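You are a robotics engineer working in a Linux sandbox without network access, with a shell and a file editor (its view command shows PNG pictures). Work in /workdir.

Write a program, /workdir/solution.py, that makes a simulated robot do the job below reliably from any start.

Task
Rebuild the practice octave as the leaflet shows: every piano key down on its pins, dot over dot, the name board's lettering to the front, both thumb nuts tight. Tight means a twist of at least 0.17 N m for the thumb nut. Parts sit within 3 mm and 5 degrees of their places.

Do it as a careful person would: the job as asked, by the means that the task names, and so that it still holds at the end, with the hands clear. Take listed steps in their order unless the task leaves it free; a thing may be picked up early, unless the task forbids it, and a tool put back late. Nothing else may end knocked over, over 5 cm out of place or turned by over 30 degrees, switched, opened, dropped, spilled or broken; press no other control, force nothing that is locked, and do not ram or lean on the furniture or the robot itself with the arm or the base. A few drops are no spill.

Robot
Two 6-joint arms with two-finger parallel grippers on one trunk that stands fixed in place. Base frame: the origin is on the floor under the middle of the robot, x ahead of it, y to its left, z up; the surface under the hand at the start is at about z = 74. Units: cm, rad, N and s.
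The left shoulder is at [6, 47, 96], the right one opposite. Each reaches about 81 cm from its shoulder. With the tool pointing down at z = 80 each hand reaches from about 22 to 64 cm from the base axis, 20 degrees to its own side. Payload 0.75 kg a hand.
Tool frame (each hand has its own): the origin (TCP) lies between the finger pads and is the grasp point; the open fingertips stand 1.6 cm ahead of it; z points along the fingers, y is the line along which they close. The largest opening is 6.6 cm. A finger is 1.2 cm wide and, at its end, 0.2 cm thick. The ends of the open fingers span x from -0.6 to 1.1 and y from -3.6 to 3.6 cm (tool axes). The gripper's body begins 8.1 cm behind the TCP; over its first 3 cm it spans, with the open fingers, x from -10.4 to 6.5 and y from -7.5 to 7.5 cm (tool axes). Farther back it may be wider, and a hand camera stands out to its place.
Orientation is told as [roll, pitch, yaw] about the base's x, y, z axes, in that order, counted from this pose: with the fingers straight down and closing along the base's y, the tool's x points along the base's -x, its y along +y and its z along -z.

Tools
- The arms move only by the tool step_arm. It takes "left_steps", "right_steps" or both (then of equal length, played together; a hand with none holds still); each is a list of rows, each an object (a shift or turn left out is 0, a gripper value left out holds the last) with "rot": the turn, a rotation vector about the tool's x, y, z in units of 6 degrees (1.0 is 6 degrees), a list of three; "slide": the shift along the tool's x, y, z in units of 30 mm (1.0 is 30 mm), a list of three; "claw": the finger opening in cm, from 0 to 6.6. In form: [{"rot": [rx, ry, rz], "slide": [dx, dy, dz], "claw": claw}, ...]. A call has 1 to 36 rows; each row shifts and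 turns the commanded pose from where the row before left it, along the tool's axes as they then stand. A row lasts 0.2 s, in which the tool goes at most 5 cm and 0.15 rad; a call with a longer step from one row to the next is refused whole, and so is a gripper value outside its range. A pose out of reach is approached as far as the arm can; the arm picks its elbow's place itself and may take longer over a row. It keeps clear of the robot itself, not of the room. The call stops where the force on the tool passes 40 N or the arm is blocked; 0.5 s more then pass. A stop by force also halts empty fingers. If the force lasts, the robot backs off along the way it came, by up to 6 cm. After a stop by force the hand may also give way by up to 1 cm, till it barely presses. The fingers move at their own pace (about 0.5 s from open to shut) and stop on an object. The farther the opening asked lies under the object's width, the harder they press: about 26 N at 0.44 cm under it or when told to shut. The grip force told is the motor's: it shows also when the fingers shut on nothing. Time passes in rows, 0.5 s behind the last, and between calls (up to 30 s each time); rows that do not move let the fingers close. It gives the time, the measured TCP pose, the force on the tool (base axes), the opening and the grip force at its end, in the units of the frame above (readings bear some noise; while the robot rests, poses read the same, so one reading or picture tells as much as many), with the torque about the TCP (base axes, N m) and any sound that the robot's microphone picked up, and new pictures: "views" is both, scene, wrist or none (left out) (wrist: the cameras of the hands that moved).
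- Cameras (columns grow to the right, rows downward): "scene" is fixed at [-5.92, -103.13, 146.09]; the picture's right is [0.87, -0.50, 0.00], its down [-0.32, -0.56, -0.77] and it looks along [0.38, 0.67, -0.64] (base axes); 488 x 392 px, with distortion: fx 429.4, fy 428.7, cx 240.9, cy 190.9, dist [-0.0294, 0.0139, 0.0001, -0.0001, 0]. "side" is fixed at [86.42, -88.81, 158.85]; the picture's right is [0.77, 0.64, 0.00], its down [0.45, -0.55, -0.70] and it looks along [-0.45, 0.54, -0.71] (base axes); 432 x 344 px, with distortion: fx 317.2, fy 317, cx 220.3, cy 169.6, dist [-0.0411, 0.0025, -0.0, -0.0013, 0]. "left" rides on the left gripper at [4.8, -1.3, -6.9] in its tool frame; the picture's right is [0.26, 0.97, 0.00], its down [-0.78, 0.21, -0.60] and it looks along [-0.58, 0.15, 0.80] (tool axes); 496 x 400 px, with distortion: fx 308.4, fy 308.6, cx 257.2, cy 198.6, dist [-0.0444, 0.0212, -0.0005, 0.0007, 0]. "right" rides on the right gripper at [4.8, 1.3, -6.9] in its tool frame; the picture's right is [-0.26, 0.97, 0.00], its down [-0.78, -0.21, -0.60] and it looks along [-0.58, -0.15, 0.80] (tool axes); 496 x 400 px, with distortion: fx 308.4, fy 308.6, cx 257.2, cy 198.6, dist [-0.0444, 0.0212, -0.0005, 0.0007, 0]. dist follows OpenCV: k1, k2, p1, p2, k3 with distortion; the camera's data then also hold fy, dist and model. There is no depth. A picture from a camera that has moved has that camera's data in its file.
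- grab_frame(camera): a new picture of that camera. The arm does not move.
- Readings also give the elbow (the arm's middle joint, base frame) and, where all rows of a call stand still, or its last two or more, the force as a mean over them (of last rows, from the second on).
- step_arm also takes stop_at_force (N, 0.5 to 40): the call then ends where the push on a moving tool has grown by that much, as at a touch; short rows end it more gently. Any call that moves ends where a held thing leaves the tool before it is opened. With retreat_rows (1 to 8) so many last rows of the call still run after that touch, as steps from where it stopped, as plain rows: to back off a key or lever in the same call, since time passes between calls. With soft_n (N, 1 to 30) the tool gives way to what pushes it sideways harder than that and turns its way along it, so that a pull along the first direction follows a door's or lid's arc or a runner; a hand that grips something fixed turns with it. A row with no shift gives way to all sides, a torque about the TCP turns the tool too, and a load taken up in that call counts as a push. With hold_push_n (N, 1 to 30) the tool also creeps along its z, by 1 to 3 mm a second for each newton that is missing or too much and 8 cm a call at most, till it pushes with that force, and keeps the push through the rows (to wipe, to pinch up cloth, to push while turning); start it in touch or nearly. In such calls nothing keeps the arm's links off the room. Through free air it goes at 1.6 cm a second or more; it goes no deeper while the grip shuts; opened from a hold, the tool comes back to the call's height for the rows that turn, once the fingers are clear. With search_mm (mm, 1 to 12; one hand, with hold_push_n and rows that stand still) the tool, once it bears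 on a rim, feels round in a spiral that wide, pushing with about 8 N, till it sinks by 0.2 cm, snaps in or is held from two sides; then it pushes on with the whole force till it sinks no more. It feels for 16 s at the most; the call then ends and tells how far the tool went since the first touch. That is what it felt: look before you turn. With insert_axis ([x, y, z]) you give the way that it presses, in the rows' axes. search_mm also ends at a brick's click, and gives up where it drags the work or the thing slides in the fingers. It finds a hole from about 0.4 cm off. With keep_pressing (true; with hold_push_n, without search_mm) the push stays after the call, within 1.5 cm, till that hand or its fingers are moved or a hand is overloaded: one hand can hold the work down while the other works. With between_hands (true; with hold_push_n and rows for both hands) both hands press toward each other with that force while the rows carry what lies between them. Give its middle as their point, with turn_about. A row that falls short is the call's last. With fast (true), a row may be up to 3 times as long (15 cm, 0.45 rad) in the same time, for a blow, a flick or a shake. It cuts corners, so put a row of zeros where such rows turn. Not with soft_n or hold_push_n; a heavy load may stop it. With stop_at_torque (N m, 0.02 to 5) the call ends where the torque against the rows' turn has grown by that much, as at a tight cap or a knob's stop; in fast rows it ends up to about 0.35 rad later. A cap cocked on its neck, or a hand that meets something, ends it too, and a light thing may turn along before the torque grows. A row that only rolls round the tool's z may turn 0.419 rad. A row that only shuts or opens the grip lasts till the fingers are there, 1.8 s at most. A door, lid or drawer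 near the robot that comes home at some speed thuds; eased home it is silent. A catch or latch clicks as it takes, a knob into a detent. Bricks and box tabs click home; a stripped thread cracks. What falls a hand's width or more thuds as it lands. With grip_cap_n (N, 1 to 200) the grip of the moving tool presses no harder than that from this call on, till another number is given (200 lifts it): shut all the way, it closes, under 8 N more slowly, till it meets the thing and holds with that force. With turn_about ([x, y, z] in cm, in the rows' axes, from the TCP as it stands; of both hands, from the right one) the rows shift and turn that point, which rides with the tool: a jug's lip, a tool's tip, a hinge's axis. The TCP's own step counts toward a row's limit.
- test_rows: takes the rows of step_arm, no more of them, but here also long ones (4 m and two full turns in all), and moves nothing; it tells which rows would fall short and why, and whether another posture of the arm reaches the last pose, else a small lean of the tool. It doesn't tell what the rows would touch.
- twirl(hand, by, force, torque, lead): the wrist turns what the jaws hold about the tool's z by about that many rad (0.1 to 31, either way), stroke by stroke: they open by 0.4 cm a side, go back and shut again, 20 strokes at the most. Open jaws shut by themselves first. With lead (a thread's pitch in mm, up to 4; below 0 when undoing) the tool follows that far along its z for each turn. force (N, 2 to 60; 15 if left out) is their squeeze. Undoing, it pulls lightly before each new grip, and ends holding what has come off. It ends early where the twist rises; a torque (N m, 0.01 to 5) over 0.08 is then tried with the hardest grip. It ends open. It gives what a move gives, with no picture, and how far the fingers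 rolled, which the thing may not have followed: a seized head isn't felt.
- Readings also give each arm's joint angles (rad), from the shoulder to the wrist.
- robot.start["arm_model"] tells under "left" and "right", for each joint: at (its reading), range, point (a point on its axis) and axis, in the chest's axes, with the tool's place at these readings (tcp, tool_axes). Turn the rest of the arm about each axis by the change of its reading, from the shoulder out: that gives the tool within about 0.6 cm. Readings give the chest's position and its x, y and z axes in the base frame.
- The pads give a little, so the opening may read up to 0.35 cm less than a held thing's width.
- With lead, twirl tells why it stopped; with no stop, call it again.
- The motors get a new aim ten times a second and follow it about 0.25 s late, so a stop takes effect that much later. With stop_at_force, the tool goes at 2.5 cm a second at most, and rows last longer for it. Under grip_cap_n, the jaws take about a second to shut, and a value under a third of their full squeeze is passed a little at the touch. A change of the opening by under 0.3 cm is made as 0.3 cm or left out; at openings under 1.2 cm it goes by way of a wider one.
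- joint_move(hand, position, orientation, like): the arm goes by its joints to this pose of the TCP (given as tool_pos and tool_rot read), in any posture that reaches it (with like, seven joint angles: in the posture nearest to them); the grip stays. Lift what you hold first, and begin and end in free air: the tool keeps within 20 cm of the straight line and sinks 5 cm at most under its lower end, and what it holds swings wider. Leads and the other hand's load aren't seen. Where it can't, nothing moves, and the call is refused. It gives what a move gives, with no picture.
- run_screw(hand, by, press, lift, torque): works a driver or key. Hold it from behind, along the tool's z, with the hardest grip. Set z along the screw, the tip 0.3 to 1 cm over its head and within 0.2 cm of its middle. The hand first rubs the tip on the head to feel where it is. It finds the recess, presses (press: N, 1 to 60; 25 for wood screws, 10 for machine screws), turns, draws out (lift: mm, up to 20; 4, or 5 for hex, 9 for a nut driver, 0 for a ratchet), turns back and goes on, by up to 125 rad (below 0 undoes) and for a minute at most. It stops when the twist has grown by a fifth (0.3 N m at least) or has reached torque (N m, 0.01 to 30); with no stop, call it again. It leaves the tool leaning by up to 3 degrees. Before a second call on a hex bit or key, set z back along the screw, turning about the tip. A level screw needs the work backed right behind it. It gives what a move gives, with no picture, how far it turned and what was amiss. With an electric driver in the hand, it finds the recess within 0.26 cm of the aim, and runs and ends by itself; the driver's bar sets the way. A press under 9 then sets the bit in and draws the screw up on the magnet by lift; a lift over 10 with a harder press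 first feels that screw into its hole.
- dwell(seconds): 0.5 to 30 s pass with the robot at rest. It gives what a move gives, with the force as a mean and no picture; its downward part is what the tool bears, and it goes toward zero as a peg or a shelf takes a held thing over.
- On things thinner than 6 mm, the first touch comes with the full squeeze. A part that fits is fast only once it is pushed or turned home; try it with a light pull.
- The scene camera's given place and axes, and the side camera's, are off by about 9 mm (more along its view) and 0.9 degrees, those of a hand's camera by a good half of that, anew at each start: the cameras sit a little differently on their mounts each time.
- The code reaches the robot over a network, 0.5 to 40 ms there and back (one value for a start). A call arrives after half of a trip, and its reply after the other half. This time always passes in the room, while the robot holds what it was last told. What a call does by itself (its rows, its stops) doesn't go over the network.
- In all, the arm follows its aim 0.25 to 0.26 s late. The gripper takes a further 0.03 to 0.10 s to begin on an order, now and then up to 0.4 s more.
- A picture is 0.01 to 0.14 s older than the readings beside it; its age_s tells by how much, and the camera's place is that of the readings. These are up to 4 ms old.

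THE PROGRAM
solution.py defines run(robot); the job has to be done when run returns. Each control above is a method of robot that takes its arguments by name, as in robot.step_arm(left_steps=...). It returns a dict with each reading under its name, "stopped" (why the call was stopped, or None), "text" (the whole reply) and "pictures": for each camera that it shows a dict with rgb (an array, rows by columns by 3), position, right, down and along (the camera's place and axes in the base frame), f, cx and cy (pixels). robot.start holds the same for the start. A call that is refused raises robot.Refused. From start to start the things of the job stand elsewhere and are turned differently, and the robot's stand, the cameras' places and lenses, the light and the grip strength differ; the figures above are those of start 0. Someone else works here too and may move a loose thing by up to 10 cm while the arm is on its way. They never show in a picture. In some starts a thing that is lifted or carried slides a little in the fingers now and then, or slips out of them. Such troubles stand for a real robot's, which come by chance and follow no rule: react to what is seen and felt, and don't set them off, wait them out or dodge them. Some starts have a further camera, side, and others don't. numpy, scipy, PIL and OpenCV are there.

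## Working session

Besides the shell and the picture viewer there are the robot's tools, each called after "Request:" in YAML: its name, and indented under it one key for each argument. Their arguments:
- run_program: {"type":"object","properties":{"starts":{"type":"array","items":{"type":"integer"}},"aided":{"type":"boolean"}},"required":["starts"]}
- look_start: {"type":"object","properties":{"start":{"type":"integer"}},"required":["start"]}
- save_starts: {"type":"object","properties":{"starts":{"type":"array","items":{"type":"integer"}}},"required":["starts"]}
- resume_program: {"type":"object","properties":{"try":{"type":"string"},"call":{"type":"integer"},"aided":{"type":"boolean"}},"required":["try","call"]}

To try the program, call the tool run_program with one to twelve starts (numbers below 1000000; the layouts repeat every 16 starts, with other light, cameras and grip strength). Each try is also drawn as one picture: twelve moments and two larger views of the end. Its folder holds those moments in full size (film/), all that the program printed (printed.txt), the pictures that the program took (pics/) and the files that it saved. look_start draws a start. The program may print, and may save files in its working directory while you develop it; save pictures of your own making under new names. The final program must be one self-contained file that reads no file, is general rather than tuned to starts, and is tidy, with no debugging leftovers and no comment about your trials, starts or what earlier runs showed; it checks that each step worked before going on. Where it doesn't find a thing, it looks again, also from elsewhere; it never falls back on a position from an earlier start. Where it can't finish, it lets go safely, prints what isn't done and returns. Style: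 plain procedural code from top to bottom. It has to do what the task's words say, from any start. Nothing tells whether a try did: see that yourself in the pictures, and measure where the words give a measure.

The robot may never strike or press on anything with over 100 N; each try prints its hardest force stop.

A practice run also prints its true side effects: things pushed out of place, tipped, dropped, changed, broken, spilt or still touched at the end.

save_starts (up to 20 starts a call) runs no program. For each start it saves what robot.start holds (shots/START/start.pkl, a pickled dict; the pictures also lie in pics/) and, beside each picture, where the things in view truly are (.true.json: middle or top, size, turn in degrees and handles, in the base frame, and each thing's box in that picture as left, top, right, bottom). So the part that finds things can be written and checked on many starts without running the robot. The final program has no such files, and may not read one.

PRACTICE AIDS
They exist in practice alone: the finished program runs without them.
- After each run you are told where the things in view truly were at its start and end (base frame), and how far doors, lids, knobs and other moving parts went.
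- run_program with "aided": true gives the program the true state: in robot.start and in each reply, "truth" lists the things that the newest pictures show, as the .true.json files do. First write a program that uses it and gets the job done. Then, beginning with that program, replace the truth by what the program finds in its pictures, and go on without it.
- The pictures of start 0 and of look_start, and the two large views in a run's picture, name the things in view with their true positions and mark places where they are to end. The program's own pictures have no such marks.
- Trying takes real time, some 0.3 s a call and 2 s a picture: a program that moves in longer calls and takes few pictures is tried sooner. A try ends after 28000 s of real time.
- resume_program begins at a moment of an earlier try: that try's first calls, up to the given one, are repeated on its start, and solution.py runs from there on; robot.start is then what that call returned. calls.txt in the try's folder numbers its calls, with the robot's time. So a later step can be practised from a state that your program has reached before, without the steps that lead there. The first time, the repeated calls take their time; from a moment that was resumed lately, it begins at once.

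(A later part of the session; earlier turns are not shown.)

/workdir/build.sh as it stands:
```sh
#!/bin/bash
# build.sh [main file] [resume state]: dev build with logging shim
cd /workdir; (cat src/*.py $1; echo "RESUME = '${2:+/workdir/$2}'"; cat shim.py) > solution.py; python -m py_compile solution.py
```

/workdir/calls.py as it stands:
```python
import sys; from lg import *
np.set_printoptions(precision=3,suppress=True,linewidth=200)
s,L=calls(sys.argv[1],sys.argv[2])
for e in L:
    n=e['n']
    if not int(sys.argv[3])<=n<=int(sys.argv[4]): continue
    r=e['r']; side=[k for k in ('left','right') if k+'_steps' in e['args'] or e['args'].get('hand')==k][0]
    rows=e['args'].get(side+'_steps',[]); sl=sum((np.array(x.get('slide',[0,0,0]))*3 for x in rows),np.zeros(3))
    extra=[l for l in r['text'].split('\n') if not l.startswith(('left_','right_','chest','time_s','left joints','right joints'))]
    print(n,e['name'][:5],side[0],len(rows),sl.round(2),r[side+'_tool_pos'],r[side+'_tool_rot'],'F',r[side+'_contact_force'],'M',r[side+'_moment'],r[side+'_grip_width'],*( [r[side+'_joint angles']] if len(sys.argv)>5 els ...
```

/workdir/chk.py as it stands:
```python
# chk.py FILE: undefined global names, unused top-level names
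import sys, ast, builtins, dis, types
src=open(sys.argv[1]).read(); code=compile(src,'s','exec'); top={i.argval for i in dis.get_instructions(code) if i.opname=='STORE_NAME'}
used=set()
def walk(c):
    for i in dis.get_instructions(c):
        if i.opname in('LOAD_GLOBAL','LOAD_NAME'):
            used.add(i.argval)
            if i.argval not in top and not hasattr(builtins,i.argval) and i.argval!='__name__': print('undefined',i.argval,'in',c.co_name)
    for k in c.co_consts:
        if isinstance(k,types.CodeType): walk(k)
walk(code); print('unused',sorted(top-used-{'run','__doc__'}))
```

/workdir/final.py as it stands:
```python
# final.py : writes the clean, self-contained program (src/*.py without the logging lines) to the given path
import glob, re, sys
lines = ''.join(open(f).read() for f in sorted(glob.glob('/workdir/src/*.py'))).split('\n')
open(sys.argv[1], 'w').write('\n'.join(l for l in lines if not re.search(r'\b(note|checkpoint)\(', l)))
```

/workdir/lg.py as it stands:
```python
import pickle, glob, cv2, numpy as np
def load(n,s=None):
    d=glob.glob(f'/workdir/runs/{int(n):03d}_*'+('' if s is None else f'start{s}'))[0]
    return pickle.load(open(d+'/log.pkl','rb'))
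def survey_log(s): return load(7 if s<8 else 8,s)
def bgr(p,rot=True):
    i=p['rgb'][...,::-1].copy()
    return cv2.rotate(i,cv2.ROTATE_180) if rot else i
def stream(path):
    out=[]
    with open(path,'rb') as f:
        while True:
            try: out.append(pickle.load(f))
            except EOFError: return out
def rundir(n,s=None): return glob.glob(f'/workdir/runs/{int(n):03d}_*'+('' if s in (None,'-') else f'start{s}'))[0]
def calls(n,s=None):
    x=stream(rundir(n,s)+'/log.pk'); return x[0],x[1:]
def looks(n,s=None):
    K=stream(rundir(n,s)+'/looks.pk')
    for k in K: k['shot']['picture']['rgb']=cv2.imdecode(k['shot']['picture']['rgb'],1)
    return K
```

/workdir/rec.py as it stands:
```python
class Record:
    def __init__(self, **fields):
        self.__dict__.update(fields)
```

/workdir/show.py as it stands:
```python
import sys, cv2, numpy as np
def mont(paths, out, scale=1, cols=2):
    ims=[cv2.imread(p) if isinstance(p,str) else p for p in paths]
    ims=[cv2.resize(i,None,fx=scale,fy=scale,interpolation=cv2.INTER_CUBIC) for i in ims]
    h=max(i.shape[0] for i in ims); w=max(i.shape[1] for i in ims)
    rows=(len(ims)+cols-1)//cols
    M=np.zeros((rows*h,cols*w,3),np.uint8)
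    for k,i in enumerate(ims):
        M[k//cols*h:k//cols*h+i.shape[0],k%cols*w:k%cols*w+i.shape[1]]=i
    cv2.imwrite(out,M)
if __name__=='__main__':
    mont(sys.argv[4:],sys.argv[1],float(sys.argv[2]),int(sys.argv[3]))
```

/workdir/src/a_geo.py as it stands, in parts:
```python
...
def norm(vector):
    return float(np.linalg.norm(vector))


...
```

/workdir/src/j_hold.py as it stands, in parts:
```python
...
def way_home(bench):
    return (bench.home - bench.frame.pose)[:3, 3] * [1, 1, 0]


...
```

```bash
cd /workdir; python final.py tmp/clean_v2.py; python chk.py tmp/clean_v2.py; wc tmp/clean_v2.py; awk 'length>140' tmp/clean_v2.py | wc -l; cat tmp/o[01].txt | awk '{print $2}' | sort | uniq -c; cat tmp/o[01].txt | grep -v "\[\]" | grep -E "cannot|no room|not " | cut -c1-260 | head; cat shim.py; cat main.py; free -m
```

```text
unused []
  2664  17901 135353 tmp/clean_v2.py
0
     94 ok


import pickle as _pickle, traceback as _tb, time as _time, os as _os, sys as _sys
_sys.path.insert(0, '/workdir')
from rec import Record
np.set_printoptions(precision=3, suppress=True, linewidth=200)
_notes = open('notes.txt', 'w'); _L = None
def note(*a):
    print(f'[{_L.n} t={_L.t:.0f}]', *[round(float(x), 2) if isinstance(x, (float, np.floating)) else x for x in a], file=_notes, flush=True)
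class _Log:
    def __init__(s, robot):
        s.r = robot; s.start = robot.start; s.Refused = robot.Refused; s.log = []; s.tag = ''; s.bench = None; s.n = 0; s.t = 0; s.looks = []; s.out = open('log.pk', 'wb')
        _pickle.dump(robot.start, s.out)
    def __getattr__(s, name):
        f = getattr(s.r, name)
        def g(**k):
            t = _time.time(); r = f(**k); s.t = r.get('time_s', s.t); s.n += 1
            _pickle.dump(dict(n=s.n, name=name, args=k, r={**r, 'pictures': {}}, tag=s.tag, real=(t, _time.time())), s.out); s.out.flush()
            extra = [l for l in r['text'].split('\n') if not l.startswith(('left_', 'right_', 'chest', 'time_s', 'left joints', 'right joints', 'truth', 'stops so far'))]
            if extra: note('   !', *extra)
            return r
        return g
def _thing(t): return dict(pose=t.pose, grip=getattr(t, 'grip', None), held=t.holder.side if t.holder else None, fitted=t.base is not None, place=t.place)
def _keep(bench, shot, before, spreads):
    d = dict(vars(shot)); d['arm'] = {k: v for k, v in vars(shot.arm).items() if k != 'held'}; d.pop('fingers')
    p = dict(d['picture']); p['rgb'] = cv2.imencode('.jpg', p['rgb'], [cv2.IMWRITE_JPEG_QUALITY, 97, cv2.IMWRITE_JPEG_SAMPLING_FACTOR, cv2.IMWRITE_JPEG_SAMPLING_FACTOR_444])[1]; d['picture'] = p
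    with open('looks.pk', 'ab') as f:
        _pickle.dump(dict(n=shot.n, shot=d, before=before, spreads={bench.things.index(t): v for t, v in spreads.items() if t in bench.things},
                          things=[_thing(t) for t in bench.things], truth=bench.reply.get('truth')), f)
_refine, _snap, _pending = refine, snap, []
def _flush(bench):
    for shot, before in _pending: _keep(bench, shot, before, {})
    _pending.clear()
def snap(bench, arm):
    shot = _snap(bench, arm); shot.n = _L.n
    _pending.append((shot, [(t.pose, getattr(t, 'grip', None)) for t in bench.things]))
    return shot
_play = play
def play(bench, *a, **k):
    _flush(bench); _L.bench = bench
    return _play(bench, *a, **k)
def checkpoint(bench):
    state = dict(n=_L.n, things=[dict(fitted=t.base is not None, **{k: v for k, v in vars(t).items() if k not in ('form', 'holder', 'base', 'holds', 'solids') and k not in KINDS['nut']}) for t in bench.things],
                 arms=[{k: v for k, v in vars(a).items() if k not in ('held',)} for a in bench.arms], held=[bench.things.index(a.held) if a.held else None for a in bench.arms],
                 backdrop=bench.backdrop.astype(np.float16), worktop=getattr(bench, 'worktop', None), home=getattr(bench, 'home', None), upset=bench.upset)
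    _pickle.dump(state, open(f'state_{_L.n}.pkl', 'wb')); note('checkpoint', __import__('resource').getrusage(0).ru_maxrss // 1024, 'MB')
if RESUME:
    def set_up(robot):
        state = _pickle.load(open(RESUME, 'rb')); _L.n = state['n']
        bench = Record(robot=robot, arms=[Record(**a, held=None) for a in state['arms']], parts=make_parts(), frame=make_part("frame", "fixed", frame_solids()),
                       platform=make_platform(), backdrop=state['backdrop'].astype(float), worktop=state.get('worktop', np.ones(state['backdrop'].shape, np.uint8)), doubt=None, least_match=0.15, upset=state.get('upset', False))
        bench.things = [bench.frame, bench.platform, *bench.parts]
        for t, d in zip(bench.things, state['things']):
            d.pop('place'); t.base = bench.frame if d.pop('fitted') else None
            vars(t).update(d); t.done = d.get('done', t.base is not None)
        bench.home = state.get('home', bench.frame.pose)
        for a, n in zip(bench.arms, state['held']):
            if n is not None: a.held = bench.things[n]; a.held.holder = a
        read_arms(bench, robot.start)
        return bench
    survey = complete_survey = lambda bench: True
    _near = shift_to_work
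    shift_to_work = lambda bench: np.zeros(3) if any(p.base for p in bench.parts) else _near(bench)
_run = run
def run(robot):
    global _L
    _L = _Log(robot)
    try: _run(_L)
    except Exception: _tb.print_exc(); note(_tb.format_exc())
    if _pending: _flush(_L.bench)
    note('cpu', _time.process_time())
               total        used        free      shared  buff/cache   available
Mem:            3984         395        1759          13        2093        3589
Swap:              0           0           0
```

```bash
cd /workdir; cat > tmp/main_far.py <<'EOF'


def shift_to_work(bench):
    home = way_home(bench)
    x, y = bench.home[:2, 3]
    want = home + (np.array([-5.5, 2, 0]) if x > 29 else np.array([-3, -4, 0]))
    return want * (norm(want) > 1.0)
EOF
./build.sh tmp/main_far.py; echo ok
```

```text
ok
```

Request:
run_program:
  starts: [173,174]

```text
start 173: the program ran to its end; ended at 2017 s after 946 calls; force stops 0; side effects: none; picture: runs/036_start173/film.png
truly, at the start (base frame, cm): red dot piano key middle [39.8, -26.6, 74.9], turned -92.0 degrees; orange dot piano key middle [40.3, 27.4, 74.9], turned -89.0 degrees; yellow dot piano key middle [42.7, -37.4, 74.9], turned -89.0 degrees; green dot piano key middle [40.4, 11.3, 74.9], turned -89.0 degrees; teal dot piano key middle [39.8, 37.4, 74.9], turned -86.0 degrees; blue dot piano key middle [48.1, -50.0, 74.9], turned -92.0 degrees; purple dot piano key middle [43.8, 21.6, 74.9], turned -87.0 degrees; pink dot piano key middle [41.3, -32.1, 74.9], turned -95.0 degrees; black piano key middle [45.1, 31.6, 75.5], turned -91.0 degrees; black piano key middle [46.6, 16.9, 75.5], turned -90.0 degrees; black piano key middle [51.3, -20.7, 75.5], turned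 -94.0 degrees; black piano key middle [41.9, -43.4, 75.5], turned 82.0 degrees; black piano key middle [44.5, 44.1, 75.5], turned -103.0 degrees; cheek block middle [71.0, 15.1, 76.2], turned -166.0 degrees; cheek block middle [68.3, -6.9, 76.2], turned -65.0 degrees; front strip middle [60.7, 22.4, 75.1], turned -89.0 degrees
truly, at the end (base frame, cm): red dot piano key middle [41.9, 6.5, 77.8], turned -87.0 degrees; orange dot piano key middle [41.9, 4.1, 77.8], turned -87.0 degrees; yellow dot piano key middle [42.1, 1.8, 77.8], turned -87.0 degrees; green dot piano key middle [42.3, -0.5, 77.8], turned -87.0 degrees; teal dot piano key middle [42.4, -2.9, 77.8], turned -88.0 degrees; blue dot piano key middle [42.3, -5.2, 77.8], turned -88.0 degrees; purple dot piano key middle [42.5, -7.6, 77.8], turned -88.0 degrees; pink dot piano key middle [42.6, -9.9, 77.8], turned -88.0 degrees; black piano key middle [44.3, 2.9, 78.4], turned -87.0 degrees; black piano key middle [44.5, -1.2, 78.4], turned -87.0 degrees; black piano key middle [44.7, -3.9, 78.4], turned -87.0 degrees; black piano key middle [44.8, -6.6, 78.4], turned -88.0 degrees; black piano key middle [44.3, 5.7, 78.4], turned -87.0 degrees; cheek block middle [34.8, 8.7, 77.9], turned -87.0 degrees; cheek block middle [35.7, -12.7, 77.9], turned -88.0 degrees; front strip middle [28.5, -2.3, 76.8], turned -87.0 degrees
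Setback: the black key slipped out of the hand.
Setback: the front strip slipped out of the hand.
Setback: the thumb nut is not where it was.
The octave is rebuilt and both thumb nuts are tight.

start 174: the program ran to its end; ended at 1736 s after 876 calls; force stops 0; side effects: none; picture: runs/036_start174/film.png
truly, at the start (base frame, cm): red dot piano key middle [38.5, -35.9, 74.9], turned -91.0 degrees; orange dot piano key middle [42.2, 17.5, 74.9], turned -90.0 degrees; yellow dot piano key middle [39.1, -47.6, 74.9], turned -86.0 degrees; green dot piano key middle [34.3, 1.1, 74.9], turned -88.0 degrees; teal dot piano key middle [40.2, 27.3, 74.9], turned -97.0 degrees; blue dot piano key middle [39.7, -59.6, 74.9], turned -74.0 degrees; purple dot piano key middle [42.0, 12.0, 74.9], turned 91.0 degrees; pink dot piano key middle [39.9, -41.7, 74.9], turned -85.0 degrees; black piano key middle [39.8, 21.7, 75.5], turned -92.0 degrees; black piano key middle [38.3, 7.5, 75.5], turned -93.0 degrees; black piano key middle [34.3, -29.3, 75.5], turned -90.0 degrees; black piano key middle [38.7, -52.2, 75.5], turned -88.0 degrees; black piano key middle [46.1, 37.3, 75.5], turned 99.0 degrees; cheek block middle [62.4, -4.8, 76.2], turned 98.0 degrees; cheek block middle [78.6, -42.4, 76.2], turned 169.0 degrees; front strip middle [68.6, 12.4, 75.1], turned -89.0 degrees
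truly, at the end (base frame, cm): red dot piano key middle [36.7, -10.4, 77.8], turned -91.0 degrees; orange dot piano key middle [36.7, -12.8, 77.8], turned -91.0 degrees; yellow dot piano key middle [36.7, -15.1, 77.8], turned -91.0 degrees; green dot piano key middle [36.7, -17.5, 77.8], turned -91.0 degrees; teal dot piano key middle [36.7, -19.8, 77.8], turned -91.0 degrees; blue dot piano key middle [36.5, -22.1, 77.8], turned -91.0 degrees; purple dot piano key middle [36.5, -24.5, 77.8], turned -91.0 degrees; pink dot piano key middle [36.4, -26.8, 77.8], turned -91.0 degrees; black piano key middle [39.0, -14.2, 78.4], turned -91.0 degrees; black piano key middle [39.0, -18.3, 78.4], turned -91.0 degrees; black piano key middle [38.9, -21.0, 78.4], turned -91.0 degrees; black piano key middle [38.9, -23.7, 78.4], turned -91.0 degrees; black piano key middle [39.0, -11.4, 78.4], turned -91.0 degrees; cheek block middle [29.7, -7.8, 77.9], turned -91.0 degrees; cheek block middle [29.4, -29.3, 77.9], turned -91.0 degrees; front strip middle [22.7, -18.5, 76.8], turned -91.0 degrees
Setback: the front strip slipped out of the hand.
Setback: the name board slipped out of the hand.
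Setback: the hands cannot get at the name board.
Setback: the hands cannot get at the name board.
Setback: the hands cannot get at the name board.
Setback: the hands cannot get at the name board.
Setback: the hands cannot get at the name board.
Setback: the hands cannot get at the name board.
Setback: the hands cannot get at the name board.
Setback: the hands cannot get at the name board.
Setback: the hands cannot get at the name board.
Setback: the hands cannot get at the name board.
Setback: the hands cannot get at the name board.
Not done: name board, rail, thumb nut, thumb nut.
```

View /workdir/runs/036_start174/film.png

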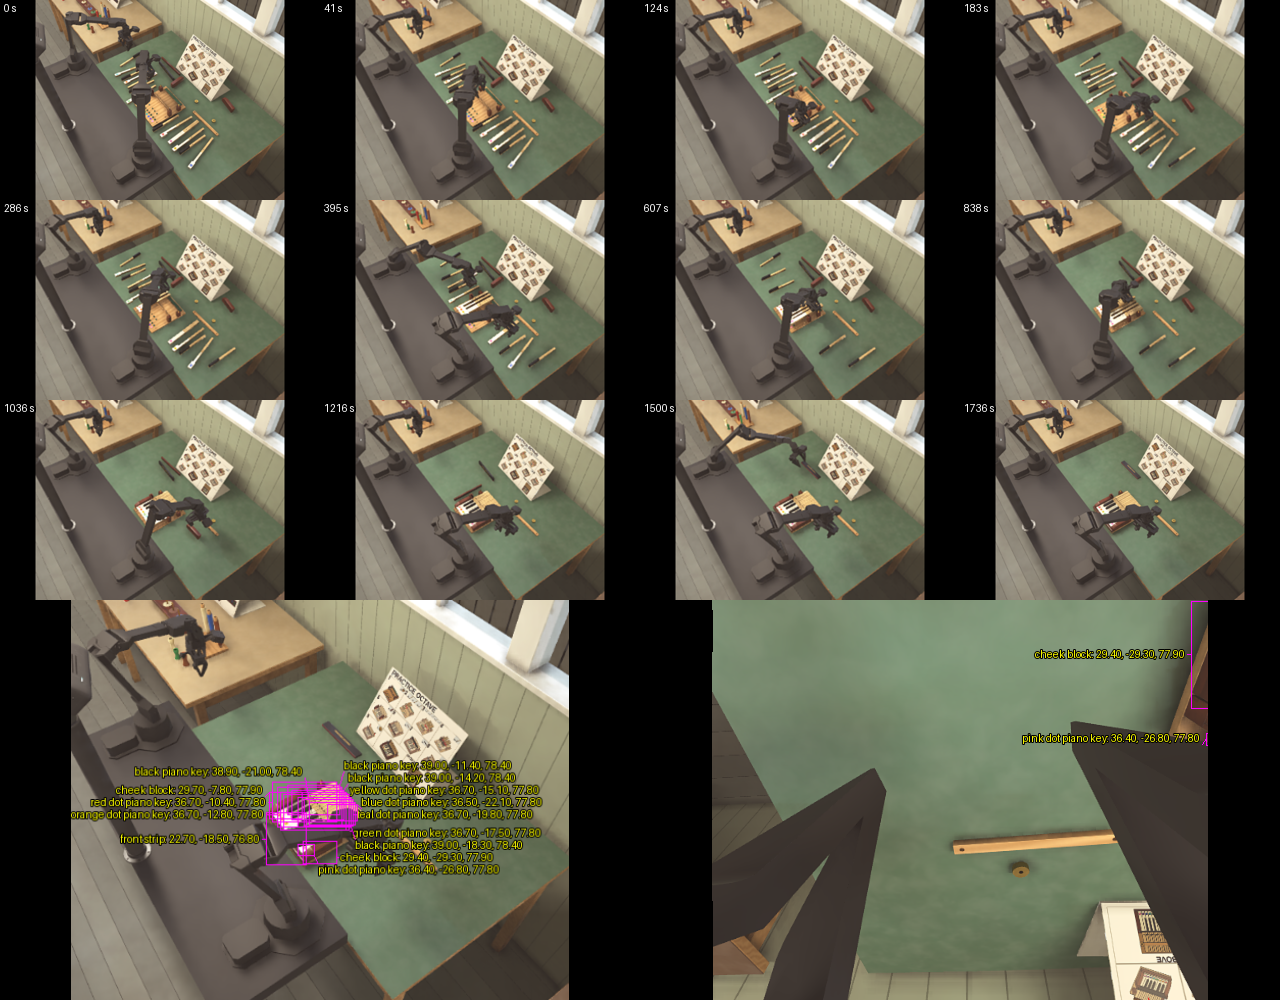

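```bash
cd /workdir; cat nt.sh; grep -n "SETBACK\|^\S* \S* ==" runs/036_start174/notes.txt | tail -24 | cut -c1-170
```

```text
# nt.sh RUN START from to [grep pattern]
awk -v a=$3 -v b=$4 '{n=substr($1,2)+0; if (n>=a && n<=b) print}' runs/$(printf %03d $1)_start$2/notes.txt | grep -v "! stops so far[^(]*$" | grep -E "${5:-.}" | sed 's/array(//g; s/  */ /g; s/\[ /[/g; s/ \]/]/g; s/ t=[0-9]*//' | cut -c1-${W:-170}
280:[468 t=894] == black key right 0.0 0 0 False
296:[490 t=933] == cheek block right 2.97 0.45 0 True
304:[506 t=965] == cheek block right 0.0 0 0 False
320:[528 t=1002] == cheek block right 8.3 0.15 0.7 True
328:[545 t=1034] == cheek block right 0.0 0 0 False
344:[567 t=1066] == front strip left 6.86 -0.6 0.3 True
352:[587 t=1102] == front strip right 0.0 0 0 False
357:[596 t=1122] SETBACK the front strip slipped out of the hand
360:[608 t=1154] == front strip right 0.8 -0.1 0 False
376:[649 t=1240] == front strip right 0.0 0 0 False
399:[710 t=1361] == front strip right 0.0 0 0 False
417:[739 t=1424] == name board left 4.72 -0.45 0.3 True
422:[747 t=1442] SETBACK the name board slipped out of the hand
426:[758 t=1461] SETBACK the hands cannot get at the name board
430:[769 t=1486] SETBACK the hands cannot get at the name board
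434:[780 t=1511] SETBACK the hands cannot get at the name board
438:[790 t=1533] SETBACK the hands cannot get at the name board
442:[801 t=1559] SETBACK the hands cannot get at the name board
446:[811 t=1581] SETBACK the hands cannot get at the name board
450:[821 t=1604] SETBACK the hands cannot get at the name board
454:[832 t=1628] SETBACK the hands cannot get at the name board
458:[843 t=1652] SETBACK the hands cannot get at the name board
462:[853 t=1674] SETBACK the hands cannot get at the name board
466:[864 t=1698] SETBACK the hands cannot get at the name board
```

```bash
cd /workdir; W=220 ./nt.sh 36 174 738 782; python calls.py 36 174 739 748 | cut -c1-220; W=200 ./nt.sh 36 174 585 740 "==|SETBACK|sought|draw|meeting|set down"; W=200 ./nt.sh 36 173 0 2000 "frame|dragged|SETBACK|tight" | cut -c1-140 | head -60
```

```text
[739] checked 0.33 0.33 143.0 [0.056 0.003 -0.224 0.014 0.001 0.005] [-0.392 -0.057] 0 right [-0.017 -0.014 0.005 -0.001 0.001 0.003]
[739] dot front strip None
[739] checkpoint 258 MB
[739] == name board left 4.72 -0.45 0.3 True
[742] sight name board left 0.49 0.41 127.0 [0.09 -0.183 -0. -0. -0. 0.009] [-0.022 -0.026 -0.015 0.002 -0.001 0.]
[744] sight name board left 0.48 0.23 138.0 [0.075 -0.645 -0. -0. 0. 0.006] [0.011 0.04 -0.034 0. 0. 0.]
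[746] gripped 0.89 [0.053 -0.046 0.019 -0.001 -0.002 -0.004]
[747] ! stopped in row 6 (left hand): the held thing left the tool; the commanded pose is now the measured one
[747] SETBACK the name board slipped out of the hand
[747] checkpoint 263 MB
[758] sought name board True 0.39 [68.362 9.823 74.557 1.232 -1.269 -1.178]
[758] draw near name board left [-11. -0.091 0.] [-7.505] -0.14
[758] SETBACK the hands cannot get at the name board
[758] checkpoint 264 MB
[769] sought name board True 0.4 [68.424 9.832 74.556 1.242 -1.262 -1.173]
[769] draw near name board left [-10.999 -0.106 0.] [-7.505] -0.14
[769] SETBACK the hands cannot get at the name board
[769] checkpoint 264 MB
[780] sought name board True 0.38 [68.427 9.833 74.55 1.243 -1.262 -1.173]
[780] draw near name board left [-10.999 -0.113 0.] [-7.505] -0.14
[780] SETBACK the hands cannot get at the name board
[780] checkpoint 264 MB
739 step_ r 1 [0. 0. 0.] [19.13, -26.24, 89.52] [0.005, -0.236, 1.244] F [-0.2, 0.7, -1.6] M [0.2, -0.11, -0.07] 6.6
740 step_ r 13 [  8.21 -25.06 -12.23] [30.01, -52.31, 98.92] [-0.017, 0.024, 0.136] F [4.2, -0.4, -0.2] M [0.01, 0.01, 0.01] 6.6
741 step_ l 18 [-41.07  -3.9   25.47] [60.35, 13.05, 83.03] [0.33, -0.41, -1.688] F [-7.6, 4.3, -0.7] M [-0.07, -0.22, 0.04] 6.6
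742 step_ l 1 [0. 0. 0.] [60.36, 13.04, 83.04] [0.33, -0.41, -1.69] F [-2.1, 0.4, -1.5] M [0.0, -0.13, 0.0] 6.6
743 step_ l 5 [-0.44 -0.05  3.88] [61.2, 10.98, 79.48] [0.33, -0.412, -1.682] F [10.4, -5.8, -2.0] M [0.15, 0.19, -0.06] 3.1
744 step_ l 1 [0. 0. 0.] [61.18, 10.99, 79.45] [0.328, -0.412, -1.682] F [11.2, -6.7, -1.0] M [0.19, 0.2, -0.08] 3.1
745 step_ l 7 [-0.72 -0.06  3.39] [62.11, 8.91, 76.81] [0.334, -0.412, -1.675] F [4.5, -1.9, -1.9] M [-0.07, -0.21, 0.04] 3.1
746 step_ l 1 [0. 0. 0.] [62.1, 8.91, 76.85] [0.334, -0.412, -1.677] F [2.6, -1.2, 0.3] M [-0.1, -0.21, 0.08] 0.89
747 step_ l 6 [-2.04  1.66 -4.32] [62.17, 8.99, 81.06] [0.325, -0.407, -1.667] F [11.0, -6.5, -0.7] M [0.16, 0.22, -0.06] 0.0 stopped in row 6 (left hand): the held thing left the tool; the commanded pose is now the meas
748 step_ l 8 [-3.62  3.17 -7.13] [62.45, 8.68, 89.17] [0.361, -0.42, -1.674] F [11.5, -6.8, 1.9] M [0.09, 0.25, -0.08] 0.0
[585] set down [0.005 -0.081 -0.041 -0. 0.003 0.004] -1.7
[587] == front strip right 0.0 0 0 False
[596] SETBACK the front strip slipped out of the hand
[608] sought front strip True 0.54 [38.675 -3.56 74.6 -1.625 0.037 -0.029]
[608] == front strip right 0.8 -0.1 0 False
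[617] meeting right 3.14 0 3.7 0
[636] set down [0.042 -0.002 -0.093 -0. 0. 0.003] -0.5
[649] sought front strip True 0.46 [38.943 0.057 73.972 -0.003 0.002 -3.137]
[649] == front strip right 0.0 0 0 False
[658] meeting right -0.26 1 -6.7 0
[674] meeting left -2.88 0 -0.3 0
[698] set down [-0.068 0.01 -0.1 0.001 0.001 0.003] -0.7
[710] sought front strip True 0.57 [35.659 0.05 73.924 -0.003 0.001 3.136]
[710] == front strip right 0.0 0 0 False
[739] == name board left 4.72 -0.45 0.3 True
[59] frame shift [-5.5 2. 0.] right 0
[67] dragged [-1.097 0.84 -0.] [-5.59 2.137 -0.032 -0.003 -0.012 -0.011] [5.9, 0.6, -0.2]
[76] frame sought [np.float64(0.693092105912593), np.float64(0.6931538788127163)] [0.079 -0.022 -0. 0. 0. -0.008]
[396] SETBACK the black key slipped out of the hand
[538] SETBACK the front strip slipped out of the hand
[669] SETBACK the thumb nut is not where it was
[772] tight 0.19 2.39
[773] tight 0.21 2.39
[774] tight 0.29 2.39
[775] tight 0.21 2.38
[776] tight 0.17 2.38
[777] tight 0.15 2.36
[787] tight 0.18 2.21
[788] tight 0.29 2.21
[789] tight 0.27 2.21
[790] tight 0.32 2.21
[791] tight 0.35 2.23
[792] tight 0.38 2.23
[793] tight 0.41 2.25
[896] tight 0.32 2.23
[897] tight 0.34 2.23
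[898] tight 0.39 2.23
[899] tight 0.41 2.25
[912] frame shift [3.894 0. -0.] right -0.3
[920] dragged [1.74 -1.033 0.] [2.154 1.033 -0.03 -0.007 0.026 0.029] [-18.9, -9.3, 0.8]
[929] frame sought [np.float64(0.5319485399154712), np.float64(0.5321144006902779)] [-0.354 -0.628 -0. -0. 0. 0.032]
[929] frame shift [2.096 0. 0.] right -0.3
[936] dragged [1.214 -0.689 0.] [1.397 0.796 -0.043 0.001 0.032 0.033] [4.3, 12.1, 8.2]
[945] frame sought [np.float64(0.5262730851536016), np.float64(0.5266363204650593)] [-0.187 -0.606 0. -0. 0. 0.022]
```

```bash
cd /workdir; python lk.py 36 174 "[741,743,746,749,751,757]" 0.8 3; cat st.py | head -40
```

```text
# bench from a checkpoint: load_state(run,start,n)
from dev import *
import dev, lg
def load_state(run,start,n):
    state=pickle.load(open(f'{lg.rundir(run,start)}/state_{n}.pkl','rb')); s,L=lg.calls(run,start)
    bench=Record(robot=None,arms=[Record(**a,held=None) for a in state['arms']],parts=make_parts(),frame=make_part("frame","fixed",frame_solids()),platform=make_platform(),backdrop=state['backdrop'].astype(float),worktop=state.get('worktop',np.ones(state['backdrop'].shape,np.uint8)),doubt=None,least_match=.15,upset=False,home=state['home'])
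    bench.things=[bench.frame,bench.platform,*bench.parts]
    for t,d in zip(bench.things,state['things']):
        d.pop('place'); t.base=bench.frame if d.pop('fitted') else None; vars(t).update(d)
    for a,k in zip(bench.arms,state['held']):
        if k is not None: a.held=bench.things[k]; a.held.holder=a
    read_arms(bench,([e['r'] for e in L if e['n']==n] or [s])[0]); return bench
def load_shots(bench,run,start,lo,hi):
    out=[]
    for k in lg.looks(run,start):
        if lo<=k['n']<=hi:
            s=Record(**k['shot']); s.arm=[a for a in bench.arms if a.side==k['shot']['arm']['side']][0]; s.fingers=finger_mask(s.opening); s.slack=np.zeros(6); out.append(s)
    return out
def show_shots(bench,shots,scale=.9,cols=4,extra=()):
    ims=[]
    for s in shots:
        im=shot_overlay(s,bench.things+list(extra),2); cv2.putText(im,str(getattr(s,'n','')),(5,35),0,1.2,(0,255,255),2); ims.append(im)
    mont(ims,'/workdir/tmp/a.png',scale/2,cols)
```

View /workdir/tmp/a.png

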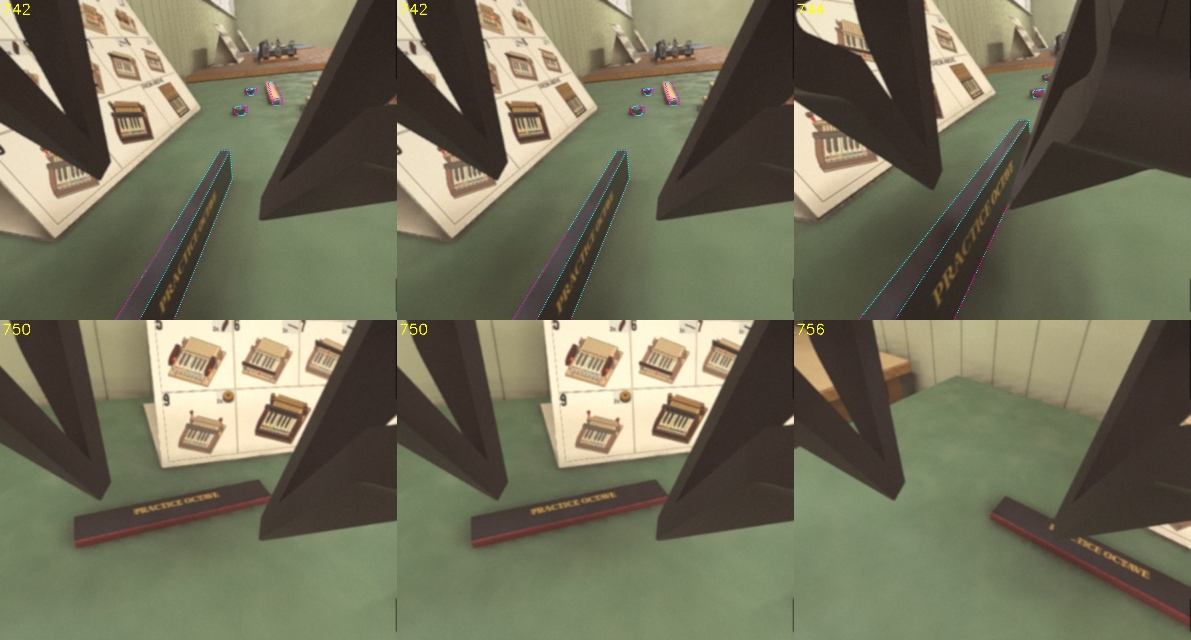

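```bash
cd /workdir; W=200 ./nt.sh 36 174 0 2000 "frame|dragged" ; sed -n '/^KINDS/,/^def /p' src/b_parts.py | cut -c1-170; grep -n "def part_points" -A8 src/*.py; grep -n "def top_of" -A4 src/*.py; grep -n "def yaw_of" -A4 src/*.py;  grep -n "def sides_up" -A12 src/*.py; grep -n "def footprint" -A8 src/*.py; grep -n "def lose" -A8 src/*.py; ls runs/036_start174/state* | tr '\n' ' ' | sed 's#runs/036_start174/##g'
```

```text
[61] frame shift [-3. -4. 0.] right 0
[67] dragged [-0.015 -0.167 0.] [-2.985 -3.833 -0.033 0.008 -0.004 -0.007] [0.5, 2.4, 0.8]
[76] frame sought [np.float64(0.6463790572475163), np.float64(0.6462735125419382)] [0.058 0.412 -0. -0. 0. -0.014]
KINDS = {
    "white": handling(1.27, 1.05, (4.5,), (2.5, 0.5, 6.5, -2.0, -5.0, 9.0, -10.0), (5.2, 3.3, 1.25, 0.45)),
    "wide": handling(2.22, 1.05, (4.5,), (2.5, 0.5, 6.5, -2.0, -5.0, 9.0, -10.0), (5.2, 3.3, 1.25, 0.45)),
    "black": handling(1.24, 1.05, (2.1,), (0.5, 4.0, -4.5, 7.0, -7.5), (4.2, 3.3, 1.25, 0.45)),
    "cheek": handling(2.37, 1.05, (0.0, 2.0), (-1.5, -2.7, 3.5, 4.8), (6.3, 1.5, 0.1, 0.45)),
    "strip": handling(1.1, 0.75, (0.0,), (-4.0, 4.0, -7.0, 7.0), (3.8, 1.9, 0.2, 0.38)),
    "name": handling(1.0, 1.4, (0.0,), (-4.0, 4.0, -6.0, 6.0), (3.6, 2.95, 0.2, 0.45)),
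    "rail": handling(1.75, 0.85, (0.0,), (-4.0, 4.0), (3.4, 2.6, 0.15, 0.45)),
    "nut": handling(2.47, 1.05, (0.0,), (), (2.2, 1.4, 0.55, 0.2)),
    "handle": handling(0.9, 0.8, (0.0,), (-2.5, 2.5, -5.0, 5.0), (0, 0, 0, 0)),
}


def make_part(name, kind, solids, place=None, tail=0.0):
src/b_parts.py:136:def part_points(part):
src/b_parts.py-137-    """Points along the edges of a part."""
src/b_parts.py-138-    if part.kind == "nut":
src/b_parts.py-139-        return np.vstack(part.form.corners[:2, ::2]) * [0.99, 0.99, 1]
src/b_parts.py-140-    sections = [section(part, along) for along in np.linspace(-0.99, 0.99, int(2 * part.form.high[0]) + 1) * part.form.high[0]]
src/b_parts.py-141-    return np.array([np.add(middle, (0, y * width, z * height)) for middle, width, height in sections
src/b_parts.py-142-                     for y in (-0.5, 0.5) for z in (-0.5, 0.5)])
src/b_parts.py-143-
src/b_parts.py-144-
src/g_survey.py:66:def top_of(thing):
src/g_survey.py-67-    return apply(thing.pose, thing.form.corners)[..., 2].max()
src/g_survey.py-68-
src/g_survey.py-69-
src/g_survey.py-70-def taken(bench, part, a):
src/a_geo.py:63:def yaw_of(a):
src/a_geo.py-64-    return np.arctan2(a[1, 0], a[0, 0])
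src/a_geo.py-65-
src/a_geo.py-66-
src/a_geo.py-67-def untwist(a):
src/b_parts.py:163:def sides_up(part, steepness=0.45):
src/b_parts.py-164-    """The sides from which a hand can come at the part as it lies."""
src/b_parts.py-165-    return [side for side in range(4) if part.pose[2, :3] @ turn(X * side * np.pi / 2) @ Z > steepness]
src/b_parts.py-166-
src/b_parts.py-167-
src/b_parts.py-168-def nut_lie(a):
src/b_parts.py-169-    """The pose of a nut spun about its axis till its x axis is level, and by how many quarters it is turned over about that."""
src/b_parts.py-170-    tilt = np.arccos(np.clip(a[2, 2], -1, 1))
src/b_parts.py-171-    return pose(a[:3, 3], turn(Z * np.arctan2(-a[0, 2], a[1, 2])) @ turn(-X * tilt)), tilt / (np.pi / 2)
src/b_parts.py-172-
src/b_parts.py-173-
src/b_parts.py-174-def make_platform():
src/b_parts.py-175-    """The top of the robot's own stand, which serves as a shelf between the hands."""
src/g_survey.py:41:def footprint(form, a, margin=0.0):
src/g_survey.py-42-    return cv2.convexHull(np.float32([corner[:2] + margin * np.array(side) for corner in apply(a, form.corners.reshape(-1, 3))
src/g_survey.py-43-                                      for side in ((1, 0), (0, 1), (-1, 0), (0, -1))]))
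src/g_survey.py-44-
src/g_survey.py-45-
src/g_survey.py-46-def uncovered(area, outlines):
src/g_survey.py-47-    """The map cells of the area that lie outside these footprints."""
src/g_survey.py-48-    cells = area.astype(np.uint8)
src/g_survey.py-49-    for outline in outlines:
--
src/g_survey.py:55:def footprints(things):
src/g_survey.py-56-    return [footprint(thing.form, thing.pose) for thing in things if thing.pose is not None]
src/g_survey.py-57-
src/g_survey.py-58-
src/g_survey.py-59-def inland(bench):
src/g_survey.py-60-    """The map cells that lie well inside the table's edges, since those look much like a dark bar."""
src/g_survey.py-61-    outlines = cv2.findContours(bench.worktop * (MAP_XS > SHELF_EDGE)[:, None], cv2.RETR_EXTERNAL, cv2.CHAIN_APPROX_SIMPLE)[0]
src/g_survey.py-62-    whole = cv2.fillConvexPoly(0 * bench.worktop, cv2.convexHull(max(outlines, key=cv2.contourArea)), 1)
src/g_survey.py-63-    return cv2.erode(whole, np.ones((31, 31))) > 0
src/b_parts.py:122:def lose(part):
src/b_parts.py-123-    part.pose, part.last_seen, part.sought, part.base, part.done = None, part.pose, False, None, False
src/b_parts.py-124-
src/b_parts.py-125-
src/b_parts.py-126-@functools.lru_cache(4000)
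src/b_parts.py-127-def section(part, along):
src/b_parts.py-128-    """The middle, the width and the height of a part at a place along it."""
src/b_parts.py-129-    corners = part.form.corners
src/b_parts.py-130-    corners = corners[(corners[..., 0].min(1) < along) & (corners[..., 0].max(1) > along)]
state_0.pkl state_115.pkl state_139.pkl state_162.pkl state_188.pkl state_205.pkl state_231.pkl state_255.pkl state_271.pkl state_296.pkl state_328.pkl state_344.pkl state_367.pkl state_384.pkl state_407.pkl state_425.pkl state_44.pkl state_447.pkl state_468.pkl state_490.pkl state_506.pkl state_528.pkl state_545.pkl state_567.pkl state_587.pkl state_596.pkl state_638.pkl state_700.pkl state_739.pkl state_747.pkl state_758.pkl state_76.pkl state_769.pkl state_780.pkl state_790.pkl state_801.pkl state_811.pkl state_821.pkl state_832.pkl state_843.pkl state_853.pkl state_864.pkl state_875.pkl state_98.pkl 
```

```bash
cd /workdir; cat endviews.py; python endviews.py 36 "[173]"; grep -h "draw near" runs/03[0-6]_*/notes.txt | cut -c1-150 | sed 's/  */ /g' | head -40
```

```text
# last review views of runs: python endviews.py RUN "[starts]" [which]
import sys, glob, cv2, numpy as np
from show import mont
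run=int(sys.argv[1]); ims=[]; which=eval(sys.argv[3]) if len(sys.argv)>3 else (-4,-1)
for s in eval(sys.argv[2]):
    fs=sorted((f for f in glob.glob(f'runs/{run:03d}_start{s}/pics/*.png') if 'left' in f or 'right' in f),key=lambda f:int(f.split('/')[-1].split('_')[0]))
    for k in which:
        im=cv2.rotate(cv2.imread(fs[k]),cv2.ROTATE_180); cv2.putText(im,str(s),(5,35),0,1.2,(0,255,255),2); ims.append(im)
mont(ims,'/workdir/tmp/a.png',float(sys.argv[4]) if len(sys.argv)>4 else .8,4)
[788 t=1517] draw near rail right [-10.804 -2.067 0. ] [0.863] 0.3
[739 t=1372] draw near rail right [-10.805 -2.061 0. ] [1.176] 0.3
[473 t=873] draw near black key right [-0.013 -1. 0. ] [18.091] -0.71
[489 t=905] draw near black key right [-0.013 -1. 0. ] [18.091] -0.71
[665 t=1162] draw near rail right [-10.808 -2.049 0. ] [1.268] 0.3
[638 t=1189] draw near rail right [-5.584 -2.194 0. ] [2.622] 0.3
[625 t=1209] draw near rail right [-10.793 -2.123 0. ] [0.989] 0.3
[758 t=1461] draw near name board left [-11. -0.091 0. ] [-7.505] -0.14
[769 t=1486] draw near name board left [-10.999 -0.106 0. ] [-7.505] -0.14
[780 t=1511] draw near name board left [-10.999 -0.113 0. ] [-7.505] -0.14
[790 t=1533] draw near name board left [-10.999 -0.109 0. ] [-7.505] -0.14
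[801 t=1559] draw near name board left [-10.999 -0.106 0. ] [-7.505] -0.14
[811 t=1581] draw near name board left [-10.999 -0.125 0. ] [-7.505] -0.14
[821 t=1604] draw near name board left [-10.999 -0.12 0. ] [-7.505] -0.14
[832 t=1628] draw near name board left [-10.999 -0.107 0. ] [-7.505] -0.14
[843 t=1652] draw near name board left [-10.999 -0.114 0. ] [-7.505] -0.14
[853 t=1674] draw near name board left [-10.999 -0.119 0. ] [-7.505] -0.14
[864 t=1698] draw near name board left [-10.999 -0.117 0. ] [-7.505] -0.14
```

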